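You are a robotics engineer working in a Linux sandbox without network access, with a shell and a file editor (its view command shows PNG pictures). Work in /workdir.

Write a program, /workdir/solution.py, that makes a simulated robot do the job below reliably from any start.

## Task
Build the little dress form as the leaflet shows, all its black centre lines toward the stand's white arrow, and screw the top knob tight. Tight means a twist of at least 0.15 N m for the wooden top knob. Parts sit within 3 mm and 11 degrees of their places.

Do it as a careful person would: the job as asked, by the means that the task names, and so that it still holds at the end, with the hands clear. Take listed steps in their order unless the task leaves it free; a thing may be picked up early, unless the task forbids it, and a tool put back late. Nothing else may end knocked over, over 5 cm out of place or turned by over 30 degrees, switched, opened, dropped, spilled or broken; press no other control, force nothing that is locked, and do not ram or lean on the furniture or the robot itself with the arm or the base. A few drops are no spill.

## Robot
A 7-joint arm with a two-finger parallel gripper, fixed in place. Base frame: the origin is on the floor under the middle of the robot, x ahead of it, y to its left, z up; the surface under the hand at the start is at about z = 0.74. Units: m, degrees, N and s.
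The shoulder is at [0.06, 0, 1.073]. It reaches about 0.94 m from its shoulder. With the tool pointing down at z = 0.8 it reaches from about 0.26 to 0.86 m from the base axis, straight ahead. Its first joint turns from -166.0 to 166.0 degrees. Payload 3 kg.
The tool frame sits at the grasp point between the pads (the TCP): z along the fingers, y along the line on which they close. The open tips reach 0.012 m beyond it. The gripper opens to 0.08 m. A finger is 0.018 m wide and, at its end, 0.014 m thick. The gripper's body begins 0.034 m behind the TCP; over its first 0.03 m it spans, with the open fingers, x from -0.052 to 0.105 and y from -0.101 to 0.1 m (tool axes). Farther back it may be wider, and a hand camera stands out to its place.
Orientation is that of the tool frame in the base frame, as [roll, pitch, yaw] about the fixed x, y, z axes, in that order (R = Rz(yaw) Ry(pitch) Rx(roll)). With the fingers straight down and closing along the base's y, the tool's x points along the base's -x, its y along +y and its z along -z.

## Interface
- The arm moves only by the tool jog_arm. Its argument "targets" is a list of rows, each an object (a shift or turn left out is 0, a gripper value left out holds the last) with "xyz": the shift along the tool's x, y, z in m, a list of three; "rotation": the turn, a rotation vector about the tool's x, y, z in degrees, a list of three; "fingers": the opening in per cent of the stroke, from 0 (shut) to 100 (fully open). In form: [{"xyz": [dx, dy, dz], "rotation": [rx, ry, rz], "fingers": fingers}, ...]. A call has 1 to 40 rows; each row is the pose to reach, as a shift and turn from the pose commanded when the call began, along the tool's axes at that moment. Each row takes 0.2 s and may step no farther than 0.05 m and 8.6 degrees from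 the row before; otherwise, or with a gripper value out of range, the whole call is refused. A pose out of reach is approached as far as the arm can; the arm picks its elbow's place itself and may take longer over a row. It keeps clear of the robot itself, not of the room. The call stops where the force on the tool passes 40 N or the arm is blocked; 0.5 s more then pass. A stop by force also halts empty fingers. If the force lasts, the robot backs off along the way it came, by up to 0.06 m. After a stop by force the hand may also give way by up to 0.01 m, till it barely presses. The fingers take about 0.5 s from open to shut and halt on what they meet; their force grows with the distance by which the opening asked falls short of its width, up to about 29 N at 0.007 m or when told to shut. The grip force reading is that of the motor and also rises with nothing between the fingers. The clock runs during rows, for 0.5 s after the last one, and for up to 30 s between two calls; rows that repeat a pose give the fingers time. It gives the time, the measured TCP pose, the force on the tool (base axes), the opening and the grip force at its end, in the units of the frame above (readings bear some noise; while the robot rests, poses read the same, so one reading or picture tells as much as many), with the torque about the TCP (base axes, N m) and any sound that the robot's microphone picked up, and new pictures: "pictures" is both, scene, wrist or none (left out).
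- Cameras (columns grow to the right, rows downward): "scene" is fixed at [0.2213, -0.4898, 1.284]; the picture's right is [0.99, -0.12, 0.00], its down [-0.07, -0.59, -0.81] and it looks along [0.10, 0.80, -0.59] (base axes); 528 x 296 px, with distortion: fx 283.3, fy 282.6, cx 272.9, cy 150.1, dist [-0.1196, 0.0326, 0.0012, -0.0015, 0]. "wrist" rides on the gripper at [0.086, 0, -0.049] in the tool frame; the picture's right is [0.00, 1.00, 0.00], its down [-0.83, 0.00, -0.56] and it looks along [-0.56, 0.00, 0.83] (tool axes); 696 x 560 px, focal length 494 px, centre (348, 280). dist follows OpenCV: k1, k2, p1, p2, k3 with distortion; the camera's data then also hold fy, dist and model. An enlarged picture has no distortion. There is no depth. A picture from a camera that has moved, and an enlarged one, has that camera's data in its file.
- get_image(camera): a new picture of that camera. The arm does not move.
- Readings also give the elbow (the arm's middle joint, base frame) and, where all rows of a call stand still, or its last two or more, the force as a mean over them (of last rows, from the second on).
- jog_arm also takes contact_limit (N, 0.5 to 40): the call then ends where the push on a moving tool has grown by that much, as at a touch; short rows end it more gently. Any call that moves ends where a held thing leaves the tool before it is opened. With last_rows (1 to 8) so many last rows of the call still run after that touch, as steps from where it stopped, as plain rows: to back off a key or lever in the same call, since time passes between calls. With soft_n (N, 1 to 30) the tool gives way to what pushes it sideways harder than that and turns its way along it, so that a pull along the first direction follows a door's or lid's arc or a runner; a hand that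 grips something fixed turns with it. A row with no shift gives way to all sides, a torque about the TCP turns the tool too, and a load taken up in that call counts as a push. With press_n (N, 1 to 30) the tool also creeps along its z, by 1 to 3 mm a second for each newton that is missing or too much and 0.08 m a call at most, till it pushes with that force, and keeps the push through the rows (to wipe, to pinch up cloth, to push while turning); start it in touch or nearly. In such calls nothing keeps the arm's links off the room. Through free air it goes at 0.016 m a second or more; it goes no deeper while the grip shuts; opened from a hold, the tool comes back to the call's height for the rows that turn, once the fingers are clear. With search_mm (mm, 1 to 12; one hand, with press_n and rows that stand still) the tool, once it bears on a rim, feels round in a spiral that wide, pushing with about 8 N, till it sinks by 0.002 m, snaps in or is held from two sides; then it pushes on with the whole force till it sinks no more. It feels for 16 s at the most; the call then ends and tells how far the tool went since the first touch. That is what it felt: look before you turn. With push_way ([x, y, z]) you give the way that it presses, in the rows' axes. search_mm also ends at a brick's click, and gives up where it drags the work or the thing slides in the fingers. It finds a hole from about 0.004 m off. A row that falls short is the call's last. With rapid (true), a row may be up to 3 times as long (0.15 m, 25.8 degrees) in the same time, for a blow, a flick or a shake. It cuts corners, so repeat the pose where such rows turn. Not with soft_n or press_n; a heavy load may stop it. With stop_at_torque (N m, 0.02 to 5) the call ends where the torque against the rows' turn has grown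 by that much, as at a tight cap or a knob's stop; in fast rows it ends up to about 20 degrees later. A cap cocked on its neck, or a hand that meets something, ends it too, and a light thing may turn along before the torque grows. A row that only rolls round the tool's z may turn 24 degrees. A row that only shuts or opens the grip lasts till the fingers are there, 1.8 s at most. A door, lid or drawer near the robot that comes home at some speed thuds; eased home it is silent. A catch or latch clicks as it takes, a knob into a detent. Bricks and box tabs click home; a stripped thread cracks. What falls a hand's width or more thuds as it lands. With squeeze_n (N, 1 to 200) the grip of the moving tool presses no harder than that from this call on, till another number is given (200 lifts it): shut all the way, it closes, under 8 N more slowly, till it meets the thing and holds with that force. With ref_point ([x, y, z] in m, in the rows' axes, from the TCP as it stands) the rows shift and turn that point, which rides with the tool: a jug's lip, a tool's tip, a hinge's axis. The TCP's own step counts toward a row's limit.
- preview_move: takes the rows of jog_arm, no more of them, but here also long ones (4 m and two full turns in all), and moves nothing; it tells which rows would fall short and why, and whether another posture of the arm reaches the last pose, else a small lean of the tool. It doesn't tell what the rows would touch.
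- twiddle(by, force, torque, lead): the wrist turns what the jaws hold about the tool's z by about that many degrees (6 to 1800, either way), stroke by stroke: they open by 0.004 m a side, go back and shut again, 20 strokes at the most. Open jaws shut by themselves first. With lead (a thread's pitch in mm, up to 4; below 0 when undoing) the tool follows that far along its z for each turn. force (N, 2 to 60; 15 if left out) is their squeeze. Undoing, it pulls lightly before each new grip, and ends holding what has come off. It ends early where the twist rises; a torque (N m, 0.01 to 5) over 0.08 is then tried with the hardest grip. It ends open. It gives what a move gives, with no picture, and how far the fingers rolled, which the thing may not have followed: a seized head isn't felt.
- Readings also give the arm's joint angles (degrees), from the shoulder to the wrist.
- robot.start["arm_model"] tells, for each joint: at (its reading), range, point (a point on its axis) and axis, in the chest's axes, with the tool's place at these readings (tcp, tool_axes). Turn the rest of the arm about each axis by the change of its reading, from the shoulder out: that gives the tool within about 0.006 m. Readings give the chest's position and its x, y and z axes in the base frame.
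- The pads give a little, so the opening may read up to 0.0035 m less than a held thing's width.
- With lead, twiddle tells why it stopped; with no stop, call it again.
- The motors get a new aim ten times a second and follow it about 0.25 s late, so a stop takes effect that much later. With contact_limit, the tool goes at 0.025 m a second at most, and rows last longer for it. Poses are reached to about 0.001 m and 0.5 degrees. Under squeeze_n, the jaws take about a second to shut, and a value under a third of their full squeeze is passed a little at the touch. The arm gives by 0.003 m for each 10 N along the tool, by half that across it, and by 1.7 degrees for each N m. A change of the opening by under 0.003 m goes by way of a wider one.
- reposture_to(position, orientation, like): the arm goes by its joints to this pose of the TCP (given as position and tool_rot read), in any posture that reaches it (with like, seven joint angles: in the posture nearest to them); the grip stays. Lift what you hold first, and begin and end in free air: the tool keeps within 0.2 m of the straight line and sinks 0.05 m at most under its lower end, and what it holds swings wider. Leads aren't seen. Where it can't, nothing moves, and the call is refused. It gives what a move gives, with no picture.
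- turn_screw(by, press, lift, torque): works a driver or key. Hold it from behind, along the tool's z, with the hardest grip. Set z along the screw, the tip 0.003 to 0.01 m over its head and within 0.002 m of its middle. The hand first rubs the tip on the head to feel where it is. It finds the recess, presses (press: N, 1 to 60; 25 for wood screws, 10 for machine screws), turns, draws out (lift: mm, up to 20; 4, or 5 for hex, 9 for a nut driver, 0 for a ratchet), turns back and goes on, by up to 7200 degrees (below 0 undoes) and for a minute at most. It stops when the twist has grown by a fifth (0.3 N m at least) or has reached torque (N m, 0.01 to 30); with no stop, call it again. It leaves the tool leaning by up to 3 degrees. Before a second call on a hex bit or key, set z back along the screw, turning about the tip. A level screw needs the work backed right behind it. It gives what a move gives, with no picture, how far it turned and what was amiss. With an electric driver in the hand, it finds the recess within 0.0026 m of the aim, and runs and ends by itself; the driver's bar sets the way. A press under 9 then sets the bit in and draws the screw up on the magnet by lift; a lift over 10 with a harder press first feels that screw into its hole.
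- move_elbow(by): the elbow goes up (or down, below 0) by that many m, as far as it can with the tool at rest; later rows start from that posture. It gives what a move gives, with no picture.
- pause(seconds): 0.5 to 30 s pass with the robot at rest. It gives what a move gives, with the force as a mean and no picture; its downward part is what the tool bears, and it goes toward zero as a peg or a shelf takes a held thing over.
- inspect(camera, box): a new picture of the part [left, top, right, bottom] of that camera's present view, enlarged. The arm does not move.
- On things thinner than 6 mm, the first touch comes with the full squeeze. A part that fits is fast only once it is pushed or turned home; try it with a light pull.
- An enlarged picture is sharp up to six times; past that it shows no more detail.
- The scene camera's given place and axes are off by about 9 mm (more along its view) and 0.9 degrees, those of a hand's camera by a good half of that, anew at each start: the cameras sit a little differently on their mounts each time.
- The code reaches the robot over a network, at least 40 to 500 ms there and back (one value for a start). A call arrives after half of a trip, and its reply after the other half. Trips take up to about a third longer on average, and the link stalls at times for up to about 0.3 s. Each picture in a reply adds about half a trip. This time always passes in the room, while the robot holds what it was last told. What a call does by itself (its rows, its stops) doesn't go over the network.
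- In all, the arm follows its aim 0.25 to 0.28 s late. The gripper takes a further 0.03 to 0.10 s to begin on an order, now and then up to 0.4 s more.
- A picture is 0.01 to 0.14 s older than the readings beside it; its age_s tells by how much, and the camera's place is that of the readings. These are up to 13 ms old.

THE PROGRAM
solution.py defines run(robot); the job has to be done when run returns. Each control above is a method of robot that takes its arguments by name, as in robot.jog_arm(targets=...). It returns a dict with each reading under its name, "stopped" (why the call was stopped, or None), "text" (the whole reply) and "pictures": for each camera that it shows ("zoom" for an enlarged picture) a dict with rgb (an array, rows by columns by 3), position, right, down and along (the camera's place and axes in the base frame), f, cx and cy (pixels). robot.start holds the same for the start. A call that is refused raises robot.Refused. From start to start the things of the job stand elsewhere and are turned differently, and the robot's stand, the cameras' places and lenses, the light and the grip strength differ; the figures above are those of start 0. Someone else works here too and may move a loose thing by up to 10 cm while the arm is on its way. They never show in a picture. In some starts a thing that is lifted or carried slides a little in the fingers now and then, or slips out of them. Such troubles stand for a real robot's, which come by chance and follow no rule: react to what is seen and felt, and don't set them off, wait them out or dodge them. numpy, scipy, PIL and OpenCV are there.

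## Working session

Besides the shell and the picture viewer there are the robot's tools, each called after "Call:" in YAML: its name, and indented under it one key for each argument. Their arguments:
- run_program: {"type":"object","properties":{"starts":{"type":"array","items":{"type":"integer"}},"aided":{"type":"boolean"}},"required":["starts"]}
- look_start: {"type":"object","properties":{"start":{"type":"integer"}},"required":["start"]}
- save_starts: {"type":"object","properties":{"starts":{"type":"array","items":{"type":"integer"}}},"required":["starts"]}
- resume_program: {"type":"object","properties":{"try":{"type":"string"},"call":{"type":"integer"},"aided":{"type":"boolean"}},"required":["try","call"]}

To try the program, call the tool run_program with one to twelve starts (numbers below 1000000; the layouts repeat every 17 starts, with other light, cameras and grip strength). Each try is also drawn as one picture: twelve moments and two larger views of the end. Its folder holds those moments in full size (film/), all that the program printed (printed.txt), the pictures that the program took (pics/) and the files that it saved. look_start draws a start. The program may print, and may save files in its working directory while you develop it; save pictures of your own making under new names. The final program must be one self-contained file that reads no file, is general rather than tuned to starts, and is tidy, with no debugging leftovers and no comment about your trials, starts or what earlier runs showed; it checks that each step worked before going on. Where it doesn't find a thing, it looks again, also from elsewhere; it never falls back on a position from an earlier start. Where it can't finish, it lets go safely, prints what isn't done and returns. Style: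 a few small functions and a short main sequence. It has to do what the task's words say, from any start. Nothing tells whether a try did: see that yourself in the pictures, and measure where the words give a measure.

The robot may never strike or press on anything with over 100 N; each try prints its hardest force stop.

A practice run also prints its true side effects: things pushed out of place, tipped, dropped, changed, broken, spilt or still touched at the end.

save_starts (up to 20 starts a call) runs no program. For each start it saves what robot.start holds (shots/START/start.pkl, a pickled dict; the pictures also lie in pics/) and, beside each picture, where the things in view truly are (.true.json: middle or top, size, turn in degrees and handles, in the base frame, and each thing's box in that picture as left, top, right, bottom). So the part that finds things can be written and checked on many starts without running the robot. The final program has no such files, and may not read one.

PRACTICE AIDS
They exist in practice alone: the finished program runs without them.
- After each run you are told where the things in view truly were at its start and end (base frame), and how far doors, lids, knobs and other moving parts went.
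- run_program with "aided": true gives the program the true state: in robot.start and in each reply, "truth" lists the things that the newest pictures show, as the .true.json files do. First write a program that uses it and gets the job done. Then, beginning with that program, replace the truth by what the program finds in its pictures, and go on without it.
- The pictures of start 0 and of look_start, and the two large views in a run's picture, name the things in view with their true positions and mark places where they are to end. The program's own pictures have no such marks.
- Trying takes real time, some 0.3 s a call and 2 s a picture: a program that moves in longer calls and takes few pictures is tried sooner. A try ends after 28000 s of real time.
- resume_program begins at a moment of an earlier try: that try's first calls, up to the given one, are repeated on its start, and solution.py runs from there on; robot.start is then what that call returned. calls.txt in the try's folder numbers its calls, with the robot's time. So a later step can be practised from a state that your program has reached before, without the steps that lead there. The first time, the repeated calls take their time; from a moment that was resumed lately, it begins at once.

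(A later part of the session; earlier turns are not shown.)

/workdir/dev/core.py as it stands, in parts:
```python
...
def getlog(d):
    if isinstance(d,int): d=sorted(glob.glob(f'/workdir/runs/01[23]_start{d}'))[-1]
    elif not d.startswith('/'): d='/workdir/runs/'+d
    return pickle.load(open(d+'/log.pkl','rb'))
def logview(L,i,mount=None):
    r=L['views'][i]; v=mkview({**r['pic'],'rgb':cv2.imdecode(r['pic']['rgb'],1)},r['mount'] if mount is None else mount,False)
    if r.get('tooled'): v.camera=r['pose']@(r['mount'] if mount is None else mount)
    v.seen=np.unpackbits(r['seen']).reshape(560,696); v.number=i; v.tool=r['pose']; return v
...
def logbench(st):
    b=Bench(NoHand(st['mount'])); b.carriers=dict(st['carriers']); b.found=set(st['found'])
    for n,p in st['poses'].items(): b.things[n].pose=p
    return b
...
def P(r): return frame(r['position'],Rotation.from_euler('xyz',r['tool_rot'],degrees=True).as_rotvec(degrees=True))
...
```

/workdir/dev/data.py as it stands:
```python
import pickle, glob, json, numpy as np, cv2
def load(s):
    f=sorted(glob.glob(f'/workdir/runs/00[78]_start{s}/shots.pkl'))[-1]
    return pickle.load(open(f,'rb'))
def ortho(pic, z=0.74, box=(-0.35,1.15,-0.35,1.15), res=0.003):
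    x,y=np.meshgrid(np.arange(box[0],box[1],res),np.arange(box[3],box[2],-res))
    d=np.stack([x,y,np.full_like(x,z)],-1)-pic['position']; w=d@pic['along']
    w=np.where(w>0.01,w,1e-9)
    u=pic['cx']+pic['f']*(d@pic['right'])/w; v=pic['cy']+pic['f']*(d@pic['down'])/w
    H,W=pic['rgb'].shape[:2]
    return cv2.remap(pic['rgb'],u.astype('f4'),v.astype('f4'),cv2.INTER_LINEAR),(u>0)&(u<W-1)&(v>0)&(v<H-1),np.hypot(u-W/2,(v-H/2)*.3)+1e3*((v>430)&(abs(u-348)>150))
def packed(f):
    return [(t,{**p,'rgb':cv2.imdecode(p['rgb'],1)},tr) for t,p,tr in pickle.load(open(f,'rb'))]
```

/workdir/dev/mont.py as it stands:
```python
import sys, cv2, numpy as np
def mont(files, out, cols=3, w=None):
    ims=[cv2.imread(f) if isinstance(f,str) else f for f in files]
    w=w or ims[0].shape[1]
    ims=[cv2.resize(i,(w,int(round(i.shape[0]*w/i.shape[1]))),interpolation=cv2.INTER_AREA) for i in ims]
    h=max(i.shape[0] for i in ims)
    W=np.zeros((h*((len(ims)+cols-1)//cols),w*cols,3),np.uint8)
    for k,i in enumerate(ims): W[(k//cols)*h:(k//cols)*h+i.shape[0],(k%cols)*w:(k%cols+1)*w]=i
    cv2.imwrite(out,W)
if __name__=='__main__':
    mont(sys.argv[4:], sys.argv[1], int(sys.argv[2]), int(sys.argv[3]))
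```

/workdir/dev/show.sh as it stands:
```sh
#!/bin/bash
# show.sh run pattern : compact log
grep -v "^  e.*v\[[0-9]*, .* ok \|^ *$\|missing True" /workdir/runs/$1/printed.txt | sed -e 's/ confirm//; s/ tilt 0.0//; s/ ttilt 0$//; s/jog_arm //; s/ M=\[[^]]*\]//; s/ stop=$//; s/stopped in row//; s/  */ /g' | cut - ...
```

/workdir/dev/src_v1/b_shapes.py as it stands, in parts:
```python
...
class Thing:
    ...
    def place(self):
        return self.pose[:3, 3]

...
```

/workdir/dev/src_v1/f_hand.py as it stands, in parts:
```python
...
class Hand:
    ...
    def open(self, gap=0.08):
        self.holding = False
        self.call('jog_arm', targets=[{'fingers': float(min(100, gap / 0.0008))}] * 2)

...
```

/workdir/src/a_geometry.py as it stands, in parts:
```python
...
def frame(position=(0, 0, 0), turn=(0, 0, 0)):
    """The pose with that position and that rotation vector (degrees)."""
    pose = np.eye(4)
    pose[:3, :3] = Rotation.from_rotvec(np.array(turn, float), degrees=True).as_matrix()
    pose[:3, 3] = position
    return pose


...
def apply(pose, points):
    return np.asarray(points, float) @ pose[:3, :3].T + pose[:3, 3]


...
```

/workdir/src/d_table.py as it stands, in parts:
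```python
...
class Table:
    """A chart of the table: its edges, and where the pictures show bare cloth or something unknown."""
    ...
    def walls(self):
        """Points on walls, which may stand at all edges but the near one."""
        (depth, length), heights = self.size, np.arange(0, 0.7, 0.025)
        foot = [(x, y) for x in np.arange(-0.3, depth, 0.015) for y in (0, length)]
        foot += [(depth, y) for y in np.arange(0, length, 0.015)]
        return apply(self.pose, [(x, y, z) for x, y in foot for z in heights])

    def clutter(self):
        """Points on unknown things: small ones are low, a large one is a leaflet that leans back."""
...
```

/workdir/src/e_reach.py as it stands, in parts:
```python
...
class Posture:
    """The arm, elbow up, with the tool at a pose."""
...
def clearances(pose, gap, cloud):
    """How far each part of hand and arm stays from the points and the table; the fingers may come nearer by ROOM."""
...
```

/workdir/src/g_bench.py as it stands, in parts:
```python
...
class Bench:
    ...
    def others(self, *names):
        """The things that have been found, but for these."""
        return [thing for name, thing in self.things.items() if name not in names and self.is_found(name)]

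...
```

Call:
run_program:
  starts: [69,70,73,76,78]
  aided: true

```text
start 69: the program ran to its end; ended at 1340 s after 542 calls; force stops 0; side effects: none; picture: runs/026_start69/film.png
truly, at the start (base frame, m): form stand middle [0.553, 0.4, 0.864], turned 44.0 degrees; brass seat ring middle [0.694, 0.312, 0.751], turned 121.0 degrees; hip section middle [0.286, 0.654, 0.758], turned -77.0 degrees; waist section middle [0.604, 0.227, 0.756], turned 59.0 degrees; rib section middle [0.53, 0.577, 0.754], turned 48.0 degrees; chest section middle [0.678, 0.48, 0.756], turned 32.0 degrees; shoulder section middle [0.403, 0.474, 0.755], turned 163.0 degrees; neck section middle [0.448, 0.607, 0.75], turned 62.0 degrees; steel neck ring middle [0.73, 0.252, 0.751], turned 121.0 degrees; padded arm middle [0.864, 0.272, 0.835], turned -33.0 degrees; padded arm middle [0.812, 0.306, 0.835], turned 147.0 degrees; wooden top knob middle [0.297, 0.523, 0.755], turned -164.0 degrees; thick washer middle [0.122, 0.701, 0.755], turned -45.0 degrees; washer rest middle [0.141, 0.721, 0.748], turned -45.0 degrees; thick washer middle [0.161, 0.741, 0.755], turned -45.0 degrees
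truly, at the end (base frame, m): form stand middle [0.525, 0.329, 0.864], turned 45.0 degrees; hip section middle [0.525, 0.328, 0.814], turned 45.0 degrees; waist section middle [0.524, 0.329, 0.848], turned 44.0 degrees; rib section middle [0.525, 0.329, 0.878], turned 44.0 degrees; chest section middle [0.525, 0.329, 0.908], turned 44.0 degrees; shoulder section middle [0.524, 0.329, 0.938], turned 44.0 degrees; neck section middle [0.525, 0.329, 0.963], turned 42.0 degrees; steel neck ring middle [0.524, 0.329, 0.976], turned -110.0 degrees; padded arm middle [0.483, 0.289, 0.884], turned -135.0 degrees; padded arm middle [0.566, 0.368, 0.884], turned 44.0 degrees; wooden top knob middle [0.525, 0.329, 0.995], turned 50.0 degrees; ring rest middle [0.711, 0.284, 0.744], turned -59.0 degrees; arm rest middle [0.818, 0.275, 0.82], turned -34.0 degrees

start 70: the program ran to its end; ended at 975 s after 384 calls; force stops 0; side effects: none; picture: runs/026_start70/film.png
truly, at the start (base frame, m): form stand middle [0.657, 0.527, 0.864], turned 60.0 degrees; brass seat ring middle [0.494, 0.268, 0.751], turned 142.0 degrees; hip section middle [0.298, 0.507, 0.758], turned 119.0 degrees; waist section middle [0.417, 0.41, 0.756], turned -56.0 degrees; rib section middle [0.295, 0.722, 0.754], turned -159.0 degrees; chest section middle [0.57, 0.127, 0.756], turned -126.0 degrees; shoulder section middle [0.449, 0.578, 0.755], turned 116.0 degrees; neck section middle [0.141, 0.667, 0.75], turned 82.0 degrees; steel neck ring middle [0.55, 0.225, 0.751], turned 142.0 degrees; padded arm middle [0.735, 0.206, 0.835], turned -59.0 degrees; padded arm middle [0.703, 0.26, 0.835], turned 121.0 degrees; wooden top knob middle [0.477, 0.35, 0.755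], turned -153.0 degrees
truly, at the end (base frame, m): form stand middle [0.557, 0.44, 0.864], turned 57.0 degrees; hip section middle [0.558, 0.44, 0.814], turned 56.0 degrees; waist section middle [0.558, 0.44, 0.848], turned 56.0 degrees; rib section middle [0.558, 0.44, 0.878], turned 56.0 degrees; chest section middle [0.557, 0.44, 0.908], turned 56.0 degrees; shoulder section middle [0.557, 0.44, 0.938], turned 56.0 degrees; neck section middle [0.557, 0.44, 0.963], turned 55.0 degrees; steel neck ring middle [0.558, 0.439, 0.976], turned -36.0 degrees; padded arm middle [0.524, 0.392, 0.884], turned -125.0 degrees; padded arm middle [0.589, 0.487, 0.884], turned 56.0 degrees; wooden top knob middle [0.557, 0.44, 0.995], turned -129.0 degrees; ring rest middle [0.52, 0.249, 0.744], turned -38.0 degrees; arm rest middle [0.719, 0.233, 0.82], turned -59.0 degrees; dress form leaflet middle [0.498, 0.809, 0.873], turned -45.0 degrees

start 73: the program ran to its end; ended at 1898 s after 821 calls; force stops 1, the hardest at 40 N; side effects: none; picture: runs/026_start73/film.png
truly, at the start (base frame, m): form stand middle [0.496, 0.479, 0.864], turned -108.0 degrees; brass seat ring middle [0.589, 0.28, 0.751], turned 163.0 degrees; hip section middle [0.275, 0.435, 0.758], turned 70.0 degrees; waist section middle [0.688, 0.45, 0.756], turned 73.0 degrees; rib section middle [0.269, 0.626, 0.754], turned 74.0 degrees; chest section middle [0.714, 0.122, 0.756], turned 144.0 degrees; shoulder section middle [0.397, 0.649, 0.755], turned -38.0 degrees; neck section middle [0.141, 0.61, 0.75], turned -27.0 degrees; steel neck ring middle [0.656, 0.259, 0.751], turned 163.0 degrees; padded arm middle [0.829, 0.343, 0.835], turned -18.0 degrees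; padded arm middle [0.77, 0.363, 0.835], turned 162.0 degrees; wooden top knob middle [0.252, 0.784, 0.755], turned 35.0 degrees
truly, at the end (base frame, m): form stand middle [0.423, 0.486, 0.864], turned -105.0 degrees; hip section middle [0.423, 0.487, 0.814], turned -106.0 degrees; waist section middle [0.423, 0.487, 0.848], turned -106.0 degrees; chest section middle [0.423, 0.486, 0.907], turned -107.0 degrees; shoulder section middle [0.423, 0.487, 0.938], turned -107.0 degrees; neck section middle [0.423, 0.486, 0.963], turned -109.0 degrees; steel neck ring middle [0.423, 0.486, 0.976], turned -20.0 degrees; padded arm middle [0.44, 0.542, 0.884], turned 73.0 degrees; padded arm middle [0.407, 0.432, 0.884], turned -107.0 degrees; wooden top knob middle [0.423, 0.486, 0.995], turned -36.0 degrees; dress form leaflet middle [0.489, 0.798, 0.873], turned -42.0 degrees

start 76: the program ran to its end; ended at 1383 s after 574 calls; force stops 0; side effects: none; picture: runs/026_start76/film.png
truly, at the start (base frame, m): form stand middle [0.775, 0.421, 0.864], turned 49.0 degrees; brass seat ring middle [0.658, 0.338, 0.751], turned 143.0 degrees; hip section middle [0.3, 0.403, 0.758], turned -171.0 degrees; waist section middle [0.618, 0.069, 0.756], turned 77.0 degrees; rib section middle [0.498, 0.36, 0.754], turned -168.0 degrees; chest section middle [0.846, 0.077, 0.756], turned -38.0 degrees; shoulder section middle [0.426, 0.531, 0.755], turned -155.0 degrees; neck section middle [0.399, 0.294, 0.75], turned 90.0 degrees; steel neck ring middle [0.714, 0.295, 0.751], turned 143.0 degrees; padded arm middle [0.815, 0.221, 0.835], turned -36.0 degrees; padded arm middle [0.765, 0.257, 0.835], turned 144.0 degrees; wooden top knob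 middle [0.577, 0.447, 0.755], turned 174.0 degrees
truly, at the end (base frame, m): form stand middle [0.539, 0.187, 0.864], turned 45.0 degrees; hip section middle [0.539, 0.187, 0.814], turned 45.0 degrees; waist section middle [0.539, 0.187, 0.848], turned 45.0 degrees; rib section middle [0.54, 0.187, 0.878], turned 45.0 degrees; chest section middle [0.539, 0.187, 0.908], turned 45.0 degrees; shoulder section middle [0.539, 0.187, 0.938], turned 45.0 degrees; neck section middle [0.54, 0.187, 0.963], turned 44.0 degrees; steel neck ring middle [0.539, 0.187, 0.976], turned 133.0 degrees; padded arm middle [0.499, 0.146, 0.884], turned -134.0 degrees; padded arm middle [0.58, 0.228, 0.884], turned 45.0 degrees; wooden top knob middle [0.539, 0.187, 0.995], turned 176.0 degrees; arm rest middle [0.771, 0.232, 0.82], turned -36.0 degrees; ring rest middle [0.682, 0.348, 0.744], turned -38.0 degrees

start 78: the program ran to its end; ended at 1353 s after 490 calls; force stops 0; side effects: none; picture: runs/026_start78/film.png
truly, at the start (base frame, m): form stand middle [0.653, 0.442, 0.864], turned 141.0 degrees; brass seat ring middle [0.646, 0.261, 0.751], turned 133.0 degrees; hip section middle [0.386, 0.407, 0.758], turned 175.0 degrees; waist section middle [0.524, 0.316, 0.756], turned 166.0 degrees; rib section middle [0.255, 0.655, 0.754], turned 73.0 degrees; chest section middle [0.574, 0.176, 0.756], turned 17.0 degrees; shoulder section middle [0.347, 0.557, 0.755], turned -173.0 degrees; neck section middle [0.253, 0.456, 0.75], turned -42.0 degrees; steel neck ring middle [0.694, 0.209, 0.751], turned 133.0 degrees; padded arm middle [0.816, 0.304, 0.835], turned -82.0 degrees; padded arm middle [0.808, 0.365, 0.835], turned 98.0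 degrees; wooden top knob middle [0.582, 0.522, 0.755], turned 29.0 degrees
truly, at the end (base frame, m): form stand middle [0.652, 0.44, 0.864], turned 138.0 degrees; hip section middle [0.652, 0.44, 0.814], turned 139.0 degrees; waist section middle [0.652, 0.44, 0.848], turned 137.0 degrees; rib section middle [0.652, 0.44, 0.878], turned 137.0 degrees; chest section middle [0.652, 0.44, 0.908], turned 136.0 degrees; shoulder section middle [0.652, 0.44, 0.938], turned 136.0 degrees; neck section middle [0.652, 0.44, 0.963], turned 135.0 degrees; steel neck ring middle [0.652, 0.44, 0.976], turned -17.0 degrees; padded arm middle [0.693, 0.401, 0.884], turned -44.0 degrees; padded arm middle [0.61, 0.48, 0.884], turned 136.0 degrees; wooden top knob middle [0.652, 0.44, 0.995], turned -28.0 degrees; arm rest middle [0.816, 0.302, 0.82], turned -102.0 degrees; ring rest middle [0.668, 0.237, 0.744], turned -47.0 degrees; dress form leaflet middle [0.532, 0.753, 0.873], turned -45.0 degrees
```

```bash
cd /workdir; cat > dev/brief.sh <<'EOF'
#!/bin/bash
for d in /workdir/runs/$1*; do echo "== $(basename $d)"; grep -E "^(SHIFT|CRASH|Not done|The |[a-z ]+: )|NO 0|stop=.*(40|force on|blocked|left the|short|reach|gave up|slid)" $d/printed.txt | sed -e 's/ confirm//; s/ tilt 0.0//; s/ ttilt 0$//; s/jog_arm //; s/ M=\[[^]]*\]//; s/stopped in row//; s/  */ /g' | cut -c1-${W:-170}; done
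EOF
chmod +x dev/brief.sh; dev/brief.sh 026
```

```text
== 026_start69
SHIFT stand (552.8,400.6,740.0) yaw -46.4 -> (524.2,325.8,740.0) yaw -46.4 tilt 0.0 lift 0.012 lean 0
SHIFTED (522.0,326.4,740.0) yaw -46.3
 e18 #89 brass ring v[20] NO 0.34 (521.4,326.0,1006.1) yaw 164.3 tilt 0.4 step [0. 0. 0.1] [ 0. 0. -0.] | err [ 0.4 -0. ] dz 0.1 dyaw -89.7
 e28 #150 waist v[26] NO 0.31 (520.8,325.8,1007.9) yaw -46.1 tilt 0.6 step [0. 0. 0.3] [ 0. -0. 0.] | err [-0.2 -0.2] dz 0.9 dyaw -0.1 ttilt 1
 e32 #167 rib v[28] NO 0.05 (526.3,570.0,740.0) yaw 145.0 step [ 1.7 -6.9 0. ] [ -0. -0. -172.7] | err [47.3 25. ] dz 0.0 dyaw -179.0
rib: the rib is no longer where it was
 e34 #196 rib v[35, 36, 37] NO 0.11 (519.9,571.0,740.0) yaw -59.9 step [ -3.7 -10.5 0. ] [ 0. 0. -17.7] | err [40.9 26. ] dz 0.0 dyaw -23.9
SHIFT chest (677.8,479.5,740.0) yaw -58.3 -> (641.0,526.9,740.0) yaw -58.3 tilt 0.0 lift 0 lean 15
SHIFTED (643.7,520.2,740.0) yaw -75.2
 e74 #357 steel ring v[61] NO 0.34 (522.6,328.1,1009.2) yaw 73.9 tilt 0.4 step [-0. 0. 0.6] [-0. -0. 0.] | err [0.6 0.1] dz 0.2 dyaw -90.1 ttilt 1
 e79 #380 knob v[64] NO 0.29 (522.0,327.0,1001.0) yaw 163.5 tilt 0.3 step [-0. -0. -7.1] [-0. -0. -0.] | err [-1. 0.] dz -7.0 dyaw 87.5
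 e87 #408 shoulder v[67] NO 0.07 (521.5,326.2,924.0) yaw -49.5 step [ 0. 0. -0.] [ 0. 0. -0.7] | err [-0.5 0.2] dz 1.0 dyaw -0.5
SHIFT arm rest (838.1,288.7,740.0) yaw 146.8 -> (796.4,197.8,740.0) yaw 126.8 tilt 0.0 lift 0.012 lean 22
SHIFTED (798.0,196.2,740.0) yaw 126.2
 e99 #483 shoulder v[82] NO 0.14 (525.8,330.1,924.0) yaw -46.5 step [ 0. 0. -0.] [ 0. 0. -0.7] | err [-0.2 0.1] dz 1.0 dyaw -0.5
SHIFT arm rest (797.6,197.2,740.0) yaw 126.2 -> (818.4,274.5,740.0) yaw 146.2 tilt 0.0 lift 0.012 lean 8
SHIFTED (818.9,274.9,740.0) yaw 145.8
The dress form is built.
== 026_start70
SHIFT stand (656.8,526.8,740.0) yaw -30.4 -> (559.3,440.8,740.0) yaw -30.4 tilt 0.0 lift 0.012 lean 8
SHIFTED (557.9,441.3,740.0) yaw -30.9
 e18 #86 brass ring v[20] NO 0.29 (557.1,440.8,1008.1) yaw 149.4 tilt 0.1 step [-0. 0. 1.3] [-0. 0. -0.] | err [ 0.1 -0.2] dz 1.1 dyaw -89.6
 e53 #272 steel ring v[41] NO 0.31 (556.9,440.9,1007.4) yaw 149.5 tilt 0.4 step [0. 0. 0.2] [-0. 0. -0.] | err [-0.1 -0.1] dz 0.4 dyaw -89.5 ttilt 1
 e66 #328 shoulder v[47] NO 0.11 (557.8,441.7,924.0) yaw -33.9 step [0. 0. 0.] [ 0. 0. -2.3] | err [-0.2 0.7] dz 1.0 dyaw -1.9
 e73 #367 shoulder v[52] NO 0.13 (558.2,441.4,924.0) yaw -33.6 step [-0. -0. 0.] [ 0. 0. -2.] | err [ 0.2 -0.6] dz 1.0 dyaw -1.6
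The dress form is built.
== 026_start73
SHIFT stand (495.7,478.7,740.0) yaw 162.3 -> (483.6,516.8,740.0) yaw 162.3 tilt 0.0 lift 0.012 lean 0
 e3 #34 stand v[9] NO 0.07 (499.1,475.2,740.0) yaw 161.7 step [-4.3 2.4 0. ] [ 0. 0. -0.6] | err [24.1 50.2] dz -0.0 dyaw -3.3
brass ring: the stand is no longer where it was
 e12 #64 stand v[16, 17, 18] NO 0.07 (498.5,477.9,740.0) yaw 156.9 step [-2.9 -0. 0. ] [ 0. 0. -5.4] | err [23.5 52.9] dz -0.0 dyaw -8.1
SHIFT stand (475.2,425.3,740.0) yaw 165.0 -> (432.2,467.2,740.0) yaw 165.0 tilt 0.0 lift 0.012 lean 0
SHIFTED (433.4,468.8,740.0) yaw 165.1
 e32 #129 brass ring v[30] NO 0.23 (433.0,468.4,1007.6) yaw 165.5 tilt 0.4 step [ 0. -0. 1.] [0. 0. 0.] | err [1. 0.4] dz 1.6 dyaw -90.5
waist: there is no room to take hold of it
SHIFT stand (433.5,468.8,740.0) yaw 165.6 -> (426.2,487.5,740.0) yaw 165.6 tilt 0.0 lift 0.012 lean 0
SHIFTED (425.7,488.7,740.0) yaw 166.0
SHIFT waist (687.9,450.0,740.0) yaw -17.1 -> (696.2,468.2,740.0) yaw -17.1 tilt 0.0 lift 0 lean 0
 #249 t=567 {'press_n': 5} p=[690.8, 456.6, 784.2] F=[0.3, 0.4, 0.3] gap=0.0 j7=52.5 stop= 7: the force on the tool passed its limit at 40 N (the readings are from after 
SHIFTED (688.7,448.7,740.0) yaw -16.4
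SHIFT waist (688.7,448.7,740.0) yaw -16.4 -> (697.0,466.9,740.0) yaw -16.4 tilt 0.0 lift 0 lean 0
SHIFTED (697.5,466.8,740.0) yaw -16.5
waist: the fingers met something on their way to the waist
waist: the fingers met something on their way to the waist
 e113 #409 waist v[95] NO 0.31 (425.0,488.9,1005.9) yaw 166.3 tilt 0.2 step [-0. 0. -0.1] [ 0. 0. -0.] | err [0. 0.9] dz -0.1 dyaw -1.7
 e115 #416 stand v[] NO 0.00 (425.7,488.7,740.0) yaw 166.2 step [-0. 0. 0.] [0. 0. 0.] | err [-0.3 0.7] dz 0.0 dyaw 0.2
SHIFT shoulder (397.1,648.7,740.0) yaw -128.3 -> (387.9,630.9,740.0) yaw -128.3 tilt 0.0 lift 0 lean 0
SHIFTED (388.3,632.7,740.0) yaw -128.1
 e138 #532 shoulder v[116] NO 0.34 (426.8,489.0,1007.5) yaw 166.3 tilt 0.2 step [-0. 0. 0.4] [-0. -0. -0.] | err [0.8 0. ] dz 0.5 dyaw 0.3 ttilt 1
 e148 #587 steel ring v[122] NO 0.25 (425.1,488.7,1009.5) yaw 165.7 tilt 0.2 step [-0. 0. 1.6] [ 0. 0. -0.] | err [ 1.1 -0.3] dz 1.5 dyaw -90.3
SHIFT knob (251.4,783.5,740.0) yaw 35.6 -> (246.6,764.1,740.0) yaw 35.6 tilt 0.0 lift 0.012 lean 8
SHIFTED (245.8,764.0,740.0) yaw 114.3
 e163 #674 arm rest v[137] NO 0.29 (795.2,350.4,740.0) yaw 169.8 step [1.2 1.1 0. ] [0. 0. 3.5] | err [-0.8 -0.6] dz 0.0 dyaw -176.2
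 e167 #683 shoulder v[138] NO 0.12 (425.7,488.5,924.0) yaw 164.4 step [-0. 0. 0.] [0. 0. 0.8] | err [-0.3 0.5] dz 1.0 dyaw 0.4
SHIFT arm rest (796.6,351.2,740.0) yaw 166.3 -> (742.4,325.3,740.0) yaw 146.3 tilt 0.0 lift 0.012 lean 8
SHIFTED (741.1,324.5,740.0) yaw 146.5
 e179 #757 shoulder v[153] NO 0.06 (423.2,486.5,924.0) yaw 160.6 step [-0. 0. 0.] [ 0. 0. -2.7] | err [ 0.2 -0.5] dz 1.0 dyaw -2.4
SHIFT arm rest (740.6,324.7,740.0) yaw 146.5 -> (780.5,321.6,740.0) yaw 146.5 tilt 0.0 lift 0.012 lean 0
SHIFTED (781.0,321.3,740.0) yaw 146.5
The dress form is built.
== 026_start76
SHIFT stand (775.9,421.1,740.0) yaw -41.8 -> (544.4,185.9,740.0) yaw -41.8 tilt 0.0 lift 0.028 lean 15
SHIFTED (544.6,191.2,740.0) yaw -42.0
waist: the fingers met something on their way to the waist
 #177 t=395 {'contact_limit': 4} p=[622.0, 65.8, 784.7] F=[0.1, 0.2, -0.5] gap=0.0662 j7=-94.8 stop= 2: the arm was blocked (forearm on something outside)
waist: the fingers met something on their way to the waist
SHIFT ring rest (683.7,317.9,740.0) yaw -37.1 -> (716.4,368.2,740.0) yaw -37.1 tilt 0.0 lift 0 lean 15
SHIFTED (715.5,368.2,740.0) yaw -38.0
 e84 #385 steel ring v[71] NO 0.35 (544.7,191.5,1008.5) yaw -43.0 tilt 0.4 step [ 0. -0. 1.3] [ 0. 0. -0.] | err [-0.3 -0.5] dz 1.5 dyaw -90.0
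 e97 #442 shoulder v[77] NO 0.09 (545.4,190.2,924.0) yaw -44.2 step [-0. -0. 0.] [0. 0. 0.4] | err [0.4 0.2] dz 1.0 dyaw 0.8
SHIFT arm rest (790.4,238.6,740.0) yaw 144.0 -> (771.4,232.4,740.0) yaw 144.0 tilt 0.0 lift 0.012 lean 0
SHIFTED (770.8,231.9,740.0) yaw 143.7
 e109 #516 shoulder v[92] NO 0.12 (546.3,192.9,924.0) yaw -33.8 step [ 0.1 -0. -0. ] [0. 0. 7.8] | err [-0.7 -0.1] dz 1.0 dyaw 8.2
SHIFT ring rest (715.5,368.0,740.0) yaw -38.1 -> (680.7,348.4,740.0) yaw -38.1 tilt 0.0 lift 0 lean 8
SHIFTED (682.1,348.5,740.0) yaw -38.2
The dress form is built.
== 026_start78
 e4 #44 brass ring v[10] NO 0.28 (654.3,441.1,1007.6) yaw 171.1 tilt 0.6 step [-0. 0. 0.9] [-0. -0. 0.] | err [0.3 0.1] dz 1.6 dyaw -89.9 ttilt 1
 #88 t=216 {} p=[523.6, 315.0, 1060.6] F=[-0.6, -0.6, 0.8] gap=0.0 j7=-131.9 stop= 12: the held thing left the tool
waist: it slipped out of the fingers
SHIFT knob (582.1,521.8,740.0) yaw -85.1 -> (562.8,527.0,740.0) yaw -85.1 tilt 0.0 lift 0.012 lean 35
SHIFTED (562.2,526.7,740.0) yaw -134.0
SHIFT arm rest (811.9,334.4,740.0) yaw 98.0 -> (776.6,285.9,740.0) yaw 98.0 tilt 0.0 lift 0.012 lean 42
SHIFTED (777.5,286.1,740.0) yaw 98.0
 e74 #399 shoulder v[67] NO 0.15 (653.5,441.1,924.0) yaw 41.1 step [0.1 0. 0. ] [ 0. 0. -5.5] | err [0.5 0.1] dz 1.0 dyaw -4.9
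 e81 #427 shoulder v[72] NO 0.06 (647.4,444.6,924.0) yaw 46.6 step [0. 0. 0.] [0. 0. 0.5] | err [-0.6 -0.4] dz 1.0 dyaw 0.6
SHIFT arm rest (777.4,285.9,740.0) yaw 98.0 -> (814.5,300.7,740.0) yaw 78.0 tilt 0.0 lift 0.012 lean 8
SHIFTED (816.3,301.7,740.0) yaw 78.1
The dress form is built.
```

```bash
cd /workdir && W=250 dev/show.sh 026_start73 | sed -n '/SHIFT waist/,/SHIFT shoulder/p' | grep -v "missing\|mount\|survey" | head -30; grep "#249" runs/026_start73/printed.txt; echo; W=220 dev/show.sh 026_start76 | grep -B4 -A1 "^waist:" ; W=200 dev/show.sh 026_start78 | sed -n '/FIT first/,/SHIFT arm/p' | grep "#.* t=\|stand"
```

```text
SHIFT waist (687.9,450.0,740.0) yaw -17.1 -> (696.2,468.2,740.0) yaw -17.1 tilt 0.0 lift 0 lean 0
 e64 #244 waist v[54] ok 0.70 (687.7,450.5,740.0) yaw -17.0 step [-0.4 0.4 0. ] [0. 0. 0.] | err [-0.3 0.5] dz 0.0 dyaw -0.0
 #245 t=561 {} p=[687.5, 451.9, 828.3] F=[-0.5, 0.2, -0.5] gap=0.0 j7=52.8
 #247 t=564 {'contact_limit': 4} p=[687.9, 449.7, 786.2] F=[0.1, -1.1, -0.5] gap=0.0 j7=52.6
 #249 t=567 {'press_n': 5} p=[690.8, 456.6, 784.2] F=[0.3, 0.4, 0.3] gap=0.0 j7=52.5 stop= 7: the force on the tool passed its limit at 40 N (the readings are from after the stop)
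SHIFTED (688.7,448.7,740.0) yaw -16.4
SHIFT waist (688.7,448.7,740.0) yaw -16.4 -> (697.0,466.9,740.0) yaw -16.4 tilt 0.0 lift 0 lean 0
 e76 #282 waist v[64] ok 0.69 (688.2,448.5,740.0) yaw -16.9 step [-0.4 -0.4 0. ] [ 0. 0. -0.5] | err [-0.8 -0.5] dz 0.0 dyaw 0.1
 #283 t=648 {} p=[689.2, 449.9, 830.1] F=[0.1, -0.8, -0.1] gap=0.0001 j7=52.1
 #285 t=651 {'contact_limit': 4} p=[688.1, 448.6, 785.5] F=[0.2, 0.4, -0.2] gap=0.0001 j7=52.8
 #287 t=654 {'press_n': 5} p=[697.4, 466.7, 784.1] F=[-1.5, -2.1, 6.6] gap=0.0001 j7=53.2
SHIFTED (697.5,466.8,740.0) yaw -16.5
FIT waist lean 22 heading 90 need 0.005
 e88 #320 waist v[74] ok 0.55 (697.9,465.9,740.0) yaw -17.1 step [ 0.7 -0.8 0. ] [ 0. 0. -0.6] | err [-0.1 -1.1] dz 0.0 dyaw -0.1
 #324 t=732 {'contact_limit': 4} p=[697.9, 465.9, 801.4] F=[-0.3, -0.8, -1.1] gap=0.066 j7=-58.5 stop= 1: contact
waist: the fingers met something on their way to the waist
FIT waist lean 22 heading 90 need 0.005
 e100 #359 waist v[84] ok 0.55 (697.6,466.4,740.0) yaw -17.3 step [ 0. -0.3 0. ] [ 0. 0. -0.7] | err [-0.4 -0.6] dz 0.0 dyaw -0.3
 #363 t=817 {'contact_limit': 4} p=[697.9, 466.8, 790.4] F=[-0.2, 0.0, 0.5] gap=0.0658 j7=-59.9 stop= 2: contact
waist: the fingers met something on their way to the waist
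FIT waist lean 22 heading 90 need 0.005
 e112 #398 waist v[94] ok 0.48 (697.4,465.9,740.0) yaw -18.2 step [-0. -0.6 0. ] [ 0. 0. -1.6] | err [-0.6 -1.1] dz 0.0 dyaw -1.2
 #401 t=907 {'contact_limit': 4} p=[697.9, 465.5, 768.9] F=[-0.9, 0.9, -0.4] gap=0.0661 j7=-59.0
 #403 t=910 {} p=[697.6, 466.5, 769.1] F=[0.0, 0.4, -0.8] gap=0.0489 j7=-59.6
 e113 #409 waist v[95] NO 0.31 (425.0,488.9,1005.9) yaw 166.3 tilt 0.2 step [-0. 0. -0.1] [ 0. 0. -0.] | err [0. 0.9] dz -0.1 dyaw -1.7
 e114 #409 stand v[95] ok 0.48 (425.8,489.4,740.0) yaw 165.5 step [ 0. -0.8 0. ] [ 0. 0. -0.7] | err [-0.2 1.4] dz 0.0 dyaw -0.5
 #413 t=927 {'contact_limit': 3} p=[425.6, 488.1, 998.8] F=[-1.1, 0.2, -0.4] gap=0.0489 j7=-197.7 stop= 2: contact
 #414 t=936 {'press_n': 4, 'search_mm': 4} p=[425.1, 488.1, 952.8] F=[1.2, 3.0, 0.3] gap=0.0489 j7=-196.1 stop= 3: it sank and bears again, or is held from two sides
 e115 #416 stand v[] NO 0.00 (425.7,488.7,740.0) yaw 166.2 step [-0. 0. 0.] [0. 0. 0.] | err [-0.3 0.7] dz 0.0 dyaw 0.2
FIT rib lean 0 heading -90 need 0.012
    #249 t=567 jog_arm {'press_n': 5} p=[690.8, 456.6, 784.2] F=[0.3, 0.4, 0.3] M=[0.04, 0.05, 0.0] gap=0.0 j7=52.5 stop=stopped in row 7: the force on the tool passed its limit at 40 N (the readings are from after the stop)

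 e26 #124 hip v[24] ok 0.73 (545.1,191.6,794.8) yaw -40.4 step [ 0. 0.1 -1.2] [0. 0. 0.8] | err [0.1 0.6] dz -1.2 dyaw -0.4
FIT waist lean 8 heading 90 need 0.012
 e27 #128 waist v[25] ok 0.64 (618.6,68.5,740.0) yaw -13.3 step [ 0.3 -0.4 0. ] [0. 0. 0.] | err [ 0.6 -0.5] dz 0.0 dyaw -0.3
 #136 t=301 {'contact_limit': 4} p=[619.7, 67.2, 775.1] F=[0.7, 0.1, -0.7] gap=0.0661 j7=-89.1
waist: the fingers met something on their way to the waist
 mount [-1.04 -5.59 0.66] [ 0.06 -0.01 -0.27] 9 views [0.81, 0.73, 0.8, 0.8, 0.71, 0.78, 0.71, 0.73, 0.79]
 e38 survey 7s table (770.0,-198.0,740.0) yaw 45.0 [0.574 1.499]
FIT waist lean 8 heading 90 need 0.008
 e39 #169 waist v[35] ok 0.65 (618.5,67.9,740.0) yaw -13.4 step [ 0.2 -0.7 0. ] [ 0. 0. -0.2] | err [ 0.5 -1.1] dz 0.0 dyaw -0.4
 #177 t=395 {'contact_limit': 4} p=[622.0, 65.8, 784.7] F=[0.1, 0.2, -0.5] gap=0.0662 j7=-94.8 stop= 2: the arm was blocked (forearm on something outside)
waist: the fingers met something on their way to the waist
 mount [-1.16 -5.7 0.66] [ 0.06 -0.01 -0.26] 9 views [0.8, 0.74, 0.81, 0.82, 0.71, 0.77, 0.71, 0.71, 0.79]
 #393 t=1100 {'contact_limit': 4} p=[771.3, 328.8, 886.9] F=[0.6, -0.7, -0.1] gap=0.0398 j7=98.4
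 #395 t=1102 {} p=[771.4, 329.1, 885.4] F=[0.1, 1.1, -0.1] gap=0.0226 j7=98.5
 e73 #399 stand v[67] ok 0.56 (653.5,440.8,740.0) yaw 48.7 step [-0.2 -0.1 0. ] [0. 0. 2.1] | err [ 0.5 -0.2] dz 0.0 dyaw -1.3
 #402 t=1134 {'press_n': 4, 'search_mm': 4} p=[597.3, 493.6, 934.7] F=[0.4, -5.5, 3.0] gap=0.0226 j7=82.1
 #421 t=1176 {'contact_limit': 4} p=[782.5, 243.9, 886.3] F=[0.6, -0.2, -0.6] gap=0.0405 j7=-89.2
 #423 t=1178 {} p=[784.0, 243.9, 883.9] F=[-0.4, -0.8, 0.4] gap=0.0226 j7=-89.1
 e80 #427 stand v[72] ok 0.55 (647.4,444.9,740.0) yaw 47.4 step [0.1 0.2 0. ] [0. 0. 1.3] | err [-0.6 0.9] dz 0.0 dyaw -1.6
 #429 t=1210 {'press_n': 4, 'search_mm': 4} p=[701.5, 392.8, 933.0] F=[-0.5, -1.2, 3.8] gap=0.0226 j7=-108.1
```

View /workdir/runs/026_start73/film.png

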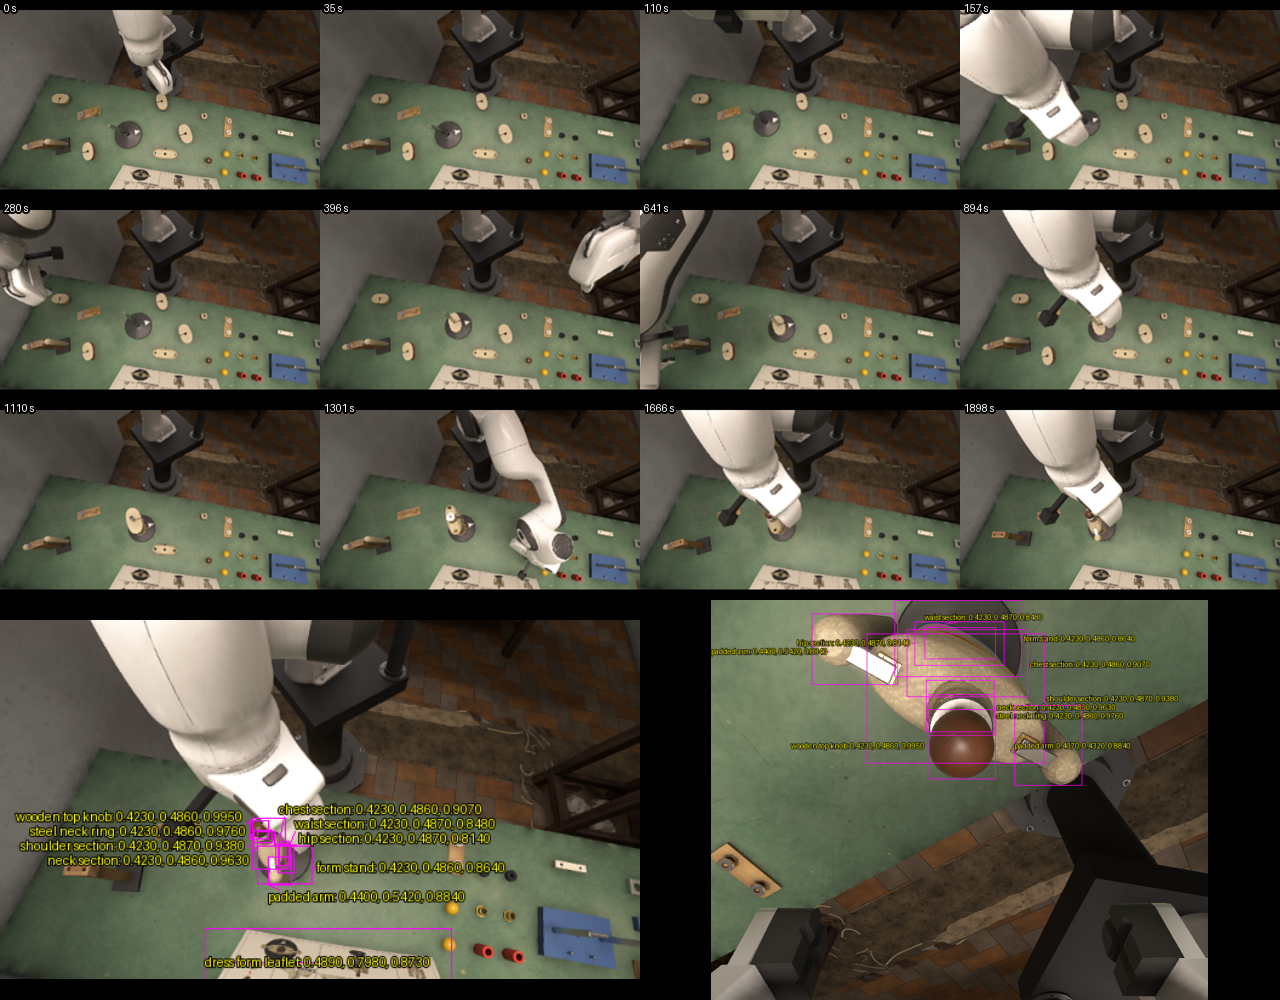

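```bash
cd /workdir && cat > dev/c1.py <<'EOF'
exec(open('dev/core.py').read())
def joints(am,q):
    T=np.eye(4); out=[]
    for a,p,ax,v in zip(am['at'],am['point'],am['axis'],q):
        out.append((apply(frame([0,0,1.073])@T,p),T[:3,:3]@ax)); T=T@frame(p)@frame(turn=np.array(ax)*(v-a))@frame(-np.array(p))
    return out
def tell(d,calls):
    L=getlog(d); am=L['start']['arm_model']
    for c in calls:
        r=L['calls'][c-1][2]; p=P(r); J=joints(am,r['joint angles']); po=Posture(p)
        e=[e for e in L['events'] if e['kind']=='confirm' and L['views'][e['views'][-1] if e['views'] else 0]['call']<=c and e['views']][-1]; b=logbench(e['before'])
        print(d,c,r['joint angles'],'span %.3f'%po.span,'tcp',p[:3,3].round(3))
        print('  real elbow',J[3][0].round(3),'wrist',J[5][0].round(3),'axis6',J[5][1].round(2),'knuckle',J[6][0].round(3))
        print('  model elbow',po.capsules[2][1].round(3),'wrist',po.capsules[2][0].round(3),'side',((po.capsules[3][0]-po.capsules[2][0])/.075).round(2))
        for n in ('stand','arm rest','first arm','second arm'): print('   ',n,b.things[n].place.round(3),np.round(list(clearances(p,r['finger_gap'],b.things[n].cloud)),3))
        fx=Table([logview(L,i) for i in L['events'][0]['views']],logbench(L['events'][0]['before']).others()); print('    fixtures',np.round(list(clearances(p,r['finger_gap'],np.vstack([fx.walls(),fx.clutter()]))),3))
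if __name__=='__main__':
  tell('026_start73',[249,324,363,401]); tell('026_start76',[136,177])
EOF
python3 dev/c1.py; python3 - <<'EOF'
import pickle
L=pickle.load(open('/workdir/runs/026_start73/log.pkl','rb'))
for c in (249,324): print(L['calls'][c-1][2]['text'][:600])
L=pickle.load(open('/workdir/runs/026_start76/log.pkl','rb'))
for c in (136,): print(L['calls'][c-1][2]['text'][:600])
EOF
```

```text
026_start73 249 [36.0, 66.0, -0.2, 56.3, 0.3, 57.8, 52.5] span 0.696 tcp [0.691 0.457 0.784]
  real elbow [0.321 0.189 1.126] wrist [0.62  0.405 0.991] axis6 [-0.58  0.81  0.  ] knuckle [0.691 0.456 0.884]
  model elbow [0.321 0.189 1.127] wrist [0.62  0.405 0.991] side [-0.59  0.81  0.  ]
    stand [0.426 0.489 0.74 ] [0.078 1.    1.005 0.215 0.15  0.123 0.067]
    arm rest [0.8   0.353 0.74 ] [0.078 1.    1.005 0.074 0.094 0.124 0.184]
    first arm [0.783 0.358 0.9  ] [0.078 0.039 1.005 0.055 0.08  0.102 0.162]
    second arm [0.816 0.348 0.9  ] [0.078 1.    1.005 0.113 0.126 0.159 0.222]
    fixtures [0.078 0.111 1.005 0.151 0.153 0.205 0.162]
026_start73 324 [35.6, 57.1, -0.8, 75.5, 26.7, 32.3, -58.5] span 0.654 tcp [0.698 0.466 0.801]
  real elbow [0.313 0.18  1.175] wrist [0.591 0.373 0.976] axis6 [-0.27  0.91  0.32] knuckle [0.687 0.43  0.895]
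  model elbow [0.316 0.175 1.176] wrist [0.593 0.365 0.973] side [-0.36  0.88  0.3 ]
    stand [0.426 0.489 0.74 ] [0.064 1.    1.005 0.215 0.145 0.134 0.085]
    arm rest [0.799 0.353 0.74 ] [0.064 0.008 1.005 0.059 0.082 0.132 0.183]
    first arm [0.783 0.359 0.9  ] [0.064 0.008 1.005 0.036 0.063 0.111 0.159]
    second arm [0.815 0.348 0.9  ] [0.064 1.    1.005 0.099 0.112 0.169 0.219]
    fixtures [0.064 1.    1.005 0.182 0.21  0.238 0.196]
026_start73 363 [37.5, 58.7, -3.3, 74.2, 29.7, 32.7, -59.9] span 0.657 tcp [0.698 0.467 0.79 ]
  real elbow [0.311 0.187 1.167] wrist [0.591 0.376 0.966] axis6 [-0.24  0.92  0.32] knuckle [0.687 0.431 0.884]
  model elbow [0.318 0.177 1.168] wrist [0.594 0.367 0.963] side [-0.36  0.88  0.3 ]
    stand [0.426 0.489 0.74 ] [0.054 1.    1.005 0.214 0.144 0.132 0.081]
    arm rest [0.8   0.353 0.74 ] [0.054 0.009 1.005 0.059 0.076 0.128 0.179]
    first arm [0.784 0.358 0.9  ] [0.054 0.009 1.005 0.036 0.056 0.107 0.155]
    second arm [0.816 0.348 0.9  ] [0.054 1.    1.005 0.1   0.108 0.166 0.216]
    fixtures [0.054 1.    1.005 0.178 0.209 0.233 0.191]
026_start73 401 [37.5, 61.2, -3.1, 72.9, 29.5, 31.5, -59.0] span 0.660 tcp [0.698 0.466 0.769]
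  real elbow [0.314 0.189 1.153] wrist [0.589 0.377 0.945] axis6 [-0.24  0.92  0.31] knuckle [0.686 0.431 0.863]
  model elbow [0.321 0.179 1.154] wrist [0.593 0.367 0.941] side [-0.37  0.89  0.28]
    stand [0.426 0.489 0.74 ] [0.033 1.    1.005 0.213 0.143 0.129 0.075]
    arm rest [0.798 0.352 0.74 ] [0.033 0.02  1.005 0.057 0.064 0.122 0.172]
    first arm [0.782 0.357 0.9  ] [0.033 0.01  1.005 0.034 0.042 0.099 0.148]
    second arm [0.815 0.347 0.9  ] [0.033 1.    1.005 0.098 0.098 0.161 0.21 ]
    fixtures [0.033 1.    1.005 0.173 0.209 0.225 0.182]
026_start76 136 [8.4, 32.2, -1.1, 124.0, 21.7, 21.5, -89.1] span 0.474 tcp [0.62  0.067 0.775]
  real elbow [0.296 0.033 1.296] wrist [0.525 0.06  0.978] axis6 [0.21 0.97 0.14] knuckle [0.616 0.055 0.874]
  model elbow [0.297 0.021 1.297] wrist [0.522 0.04  0.976] side [0.   0.99 0.13]
    stand [0.545 0.192 0.74 ] [0.064 1.    0.051 0.103 0.088 0.086 0.02 ]
    arm rest [0.79  0.239 0.74 ] [0.064 1.    1.005 0.196 0.211 0.264 0.23 ]
    first arm [0.777 0.249 0.9  ] [0.064 1.    1.005 0.197 0.213 0.262 0.224]
    second arm [0.804 0.229 0.9  ] [0.064 1.    1.005 0.207 0.22  0.281 0.253]
    fixtures [0.064 1.    1.005 0.229 0.222 0.281 0.338]
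026_start76 177 [16.4, 31.6, -9.0, 123.2, 30.0, 25.1, -94.8] span 0.475 tcp [0.622 0.066 0.785]
  real elbow [0.289 0.054 1.299] wrist [0.53  0.065 0.989] axis6 [0.31 0.94 0.14] knuckle [0.618 0.052 0.883]
  model elbow [0.292 0.019 1.302] wrist [0.526 0.039 0.986] side [0.01 0.99 0.14]
    stand [0.545 0.191 0.74 ] [0.074 1.    1.005 0.106 0.091 0.089 0.022]
    arm rest [0.79  0.239 0.74 ] [0.074 1.    1.005 0.196 0.213 0.265 0.23 ]
    first arm [0.777 0.249 0.9  ] [0.074 1.    1.005 0.197 0.215 0.263 0.225]
    second arm [0.804 0.229 0.9  ] [0.074 1.    1.005 0.206 0.222 0.281 0.253]
    fixtures [0.074 1.    1.005 0.225 0.217 0.277 0.333]
t: 567.1
position: [0.6908, 0.4566, 0.7842]
tool_rot: [180.0, 0.0, 163.3]
contact_force: [0.3, 0.4, 0.3]
moment: [0.04, 0.05, 0.0]
finger_gap: 0.0
grasp_force: 0.2
joint angles: [36.0, 66.0, -0.2, 56.3, 0.3, 57.8, 52.5]
elbow: [0.3227, 0.1901, 1.1263]
joints allow a turn about the tool's z of: [70.0, -280.0]
chest position: [-0.0002, -0.0001, 1.0731]
chest axes: [[1.0, 0.0, 0.0], [0.0, 1.0, 0.0], [0.0, 0.0, 1.0]]
stops so far: 1, the hardest at 40 N
stopped in row 7: the force on the tool passed its limit at 40 N (the readings are from after the stop); the commanded pose is now the measured on
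t: 732.4
position: [0.6979, 0.4659, 0.8014]
tool_rot: [-179.9, 22.1, -107.0]
contact_force: [-0.3, -0.8, -1.1]
moment: [-0.03, 0.01, -0.02]
finger_gap: 0.066
grasp_force: 0.1
joint angles: [35.6, 57.1, -0.8, 75.5, 26.7, 32.3, -58.5]
elbow: [0.3114, 0.1798, 1.1754]
joints allow a turn about the tool's z of: [190.0, -180.0]
chest position: [-0.0002, -0.0001, 1.0731]
chest axes: [[1.0, 0.0, 0.0], [0.0, 1.0, 0.0], [0.0, 0.0, 1.0]]
stops so far: 1, the hardest at 40 N
stopped in row 1: the force on the tool changed by as much as was asked; the commanded pose now lies on the row's line, as far along
t: 301.4
position: [0.6197, 0.0672, 0.7751]
tool_rot: [-179.1, 8.1, -103.5]
contact_force: [0.7, 0.1, -0.7]
moment: [0.01, -0.03, -0.01]
finger_gap: 0.0661
grasp_force: 0.1
joint angles: [8.4, 32.2, -1.1, 124.0, 21.7, 21.5, -89.1]
elbow: [0.2972, 0.0306, 1.2942]
joints allow a turn about the tool's z of: [230.0, -180.0]
the forearm leant on something, up to 35 N
chest position: [-0.0006, -0.0005, 1.0729]
chest axes: [[1.0, 0.0, 0.0005], [0.0, 1.0, 0.0006], [-0.0005, -0.0006, 1.0]]
hardest press of base, trunk or arm so far: 31 N
```

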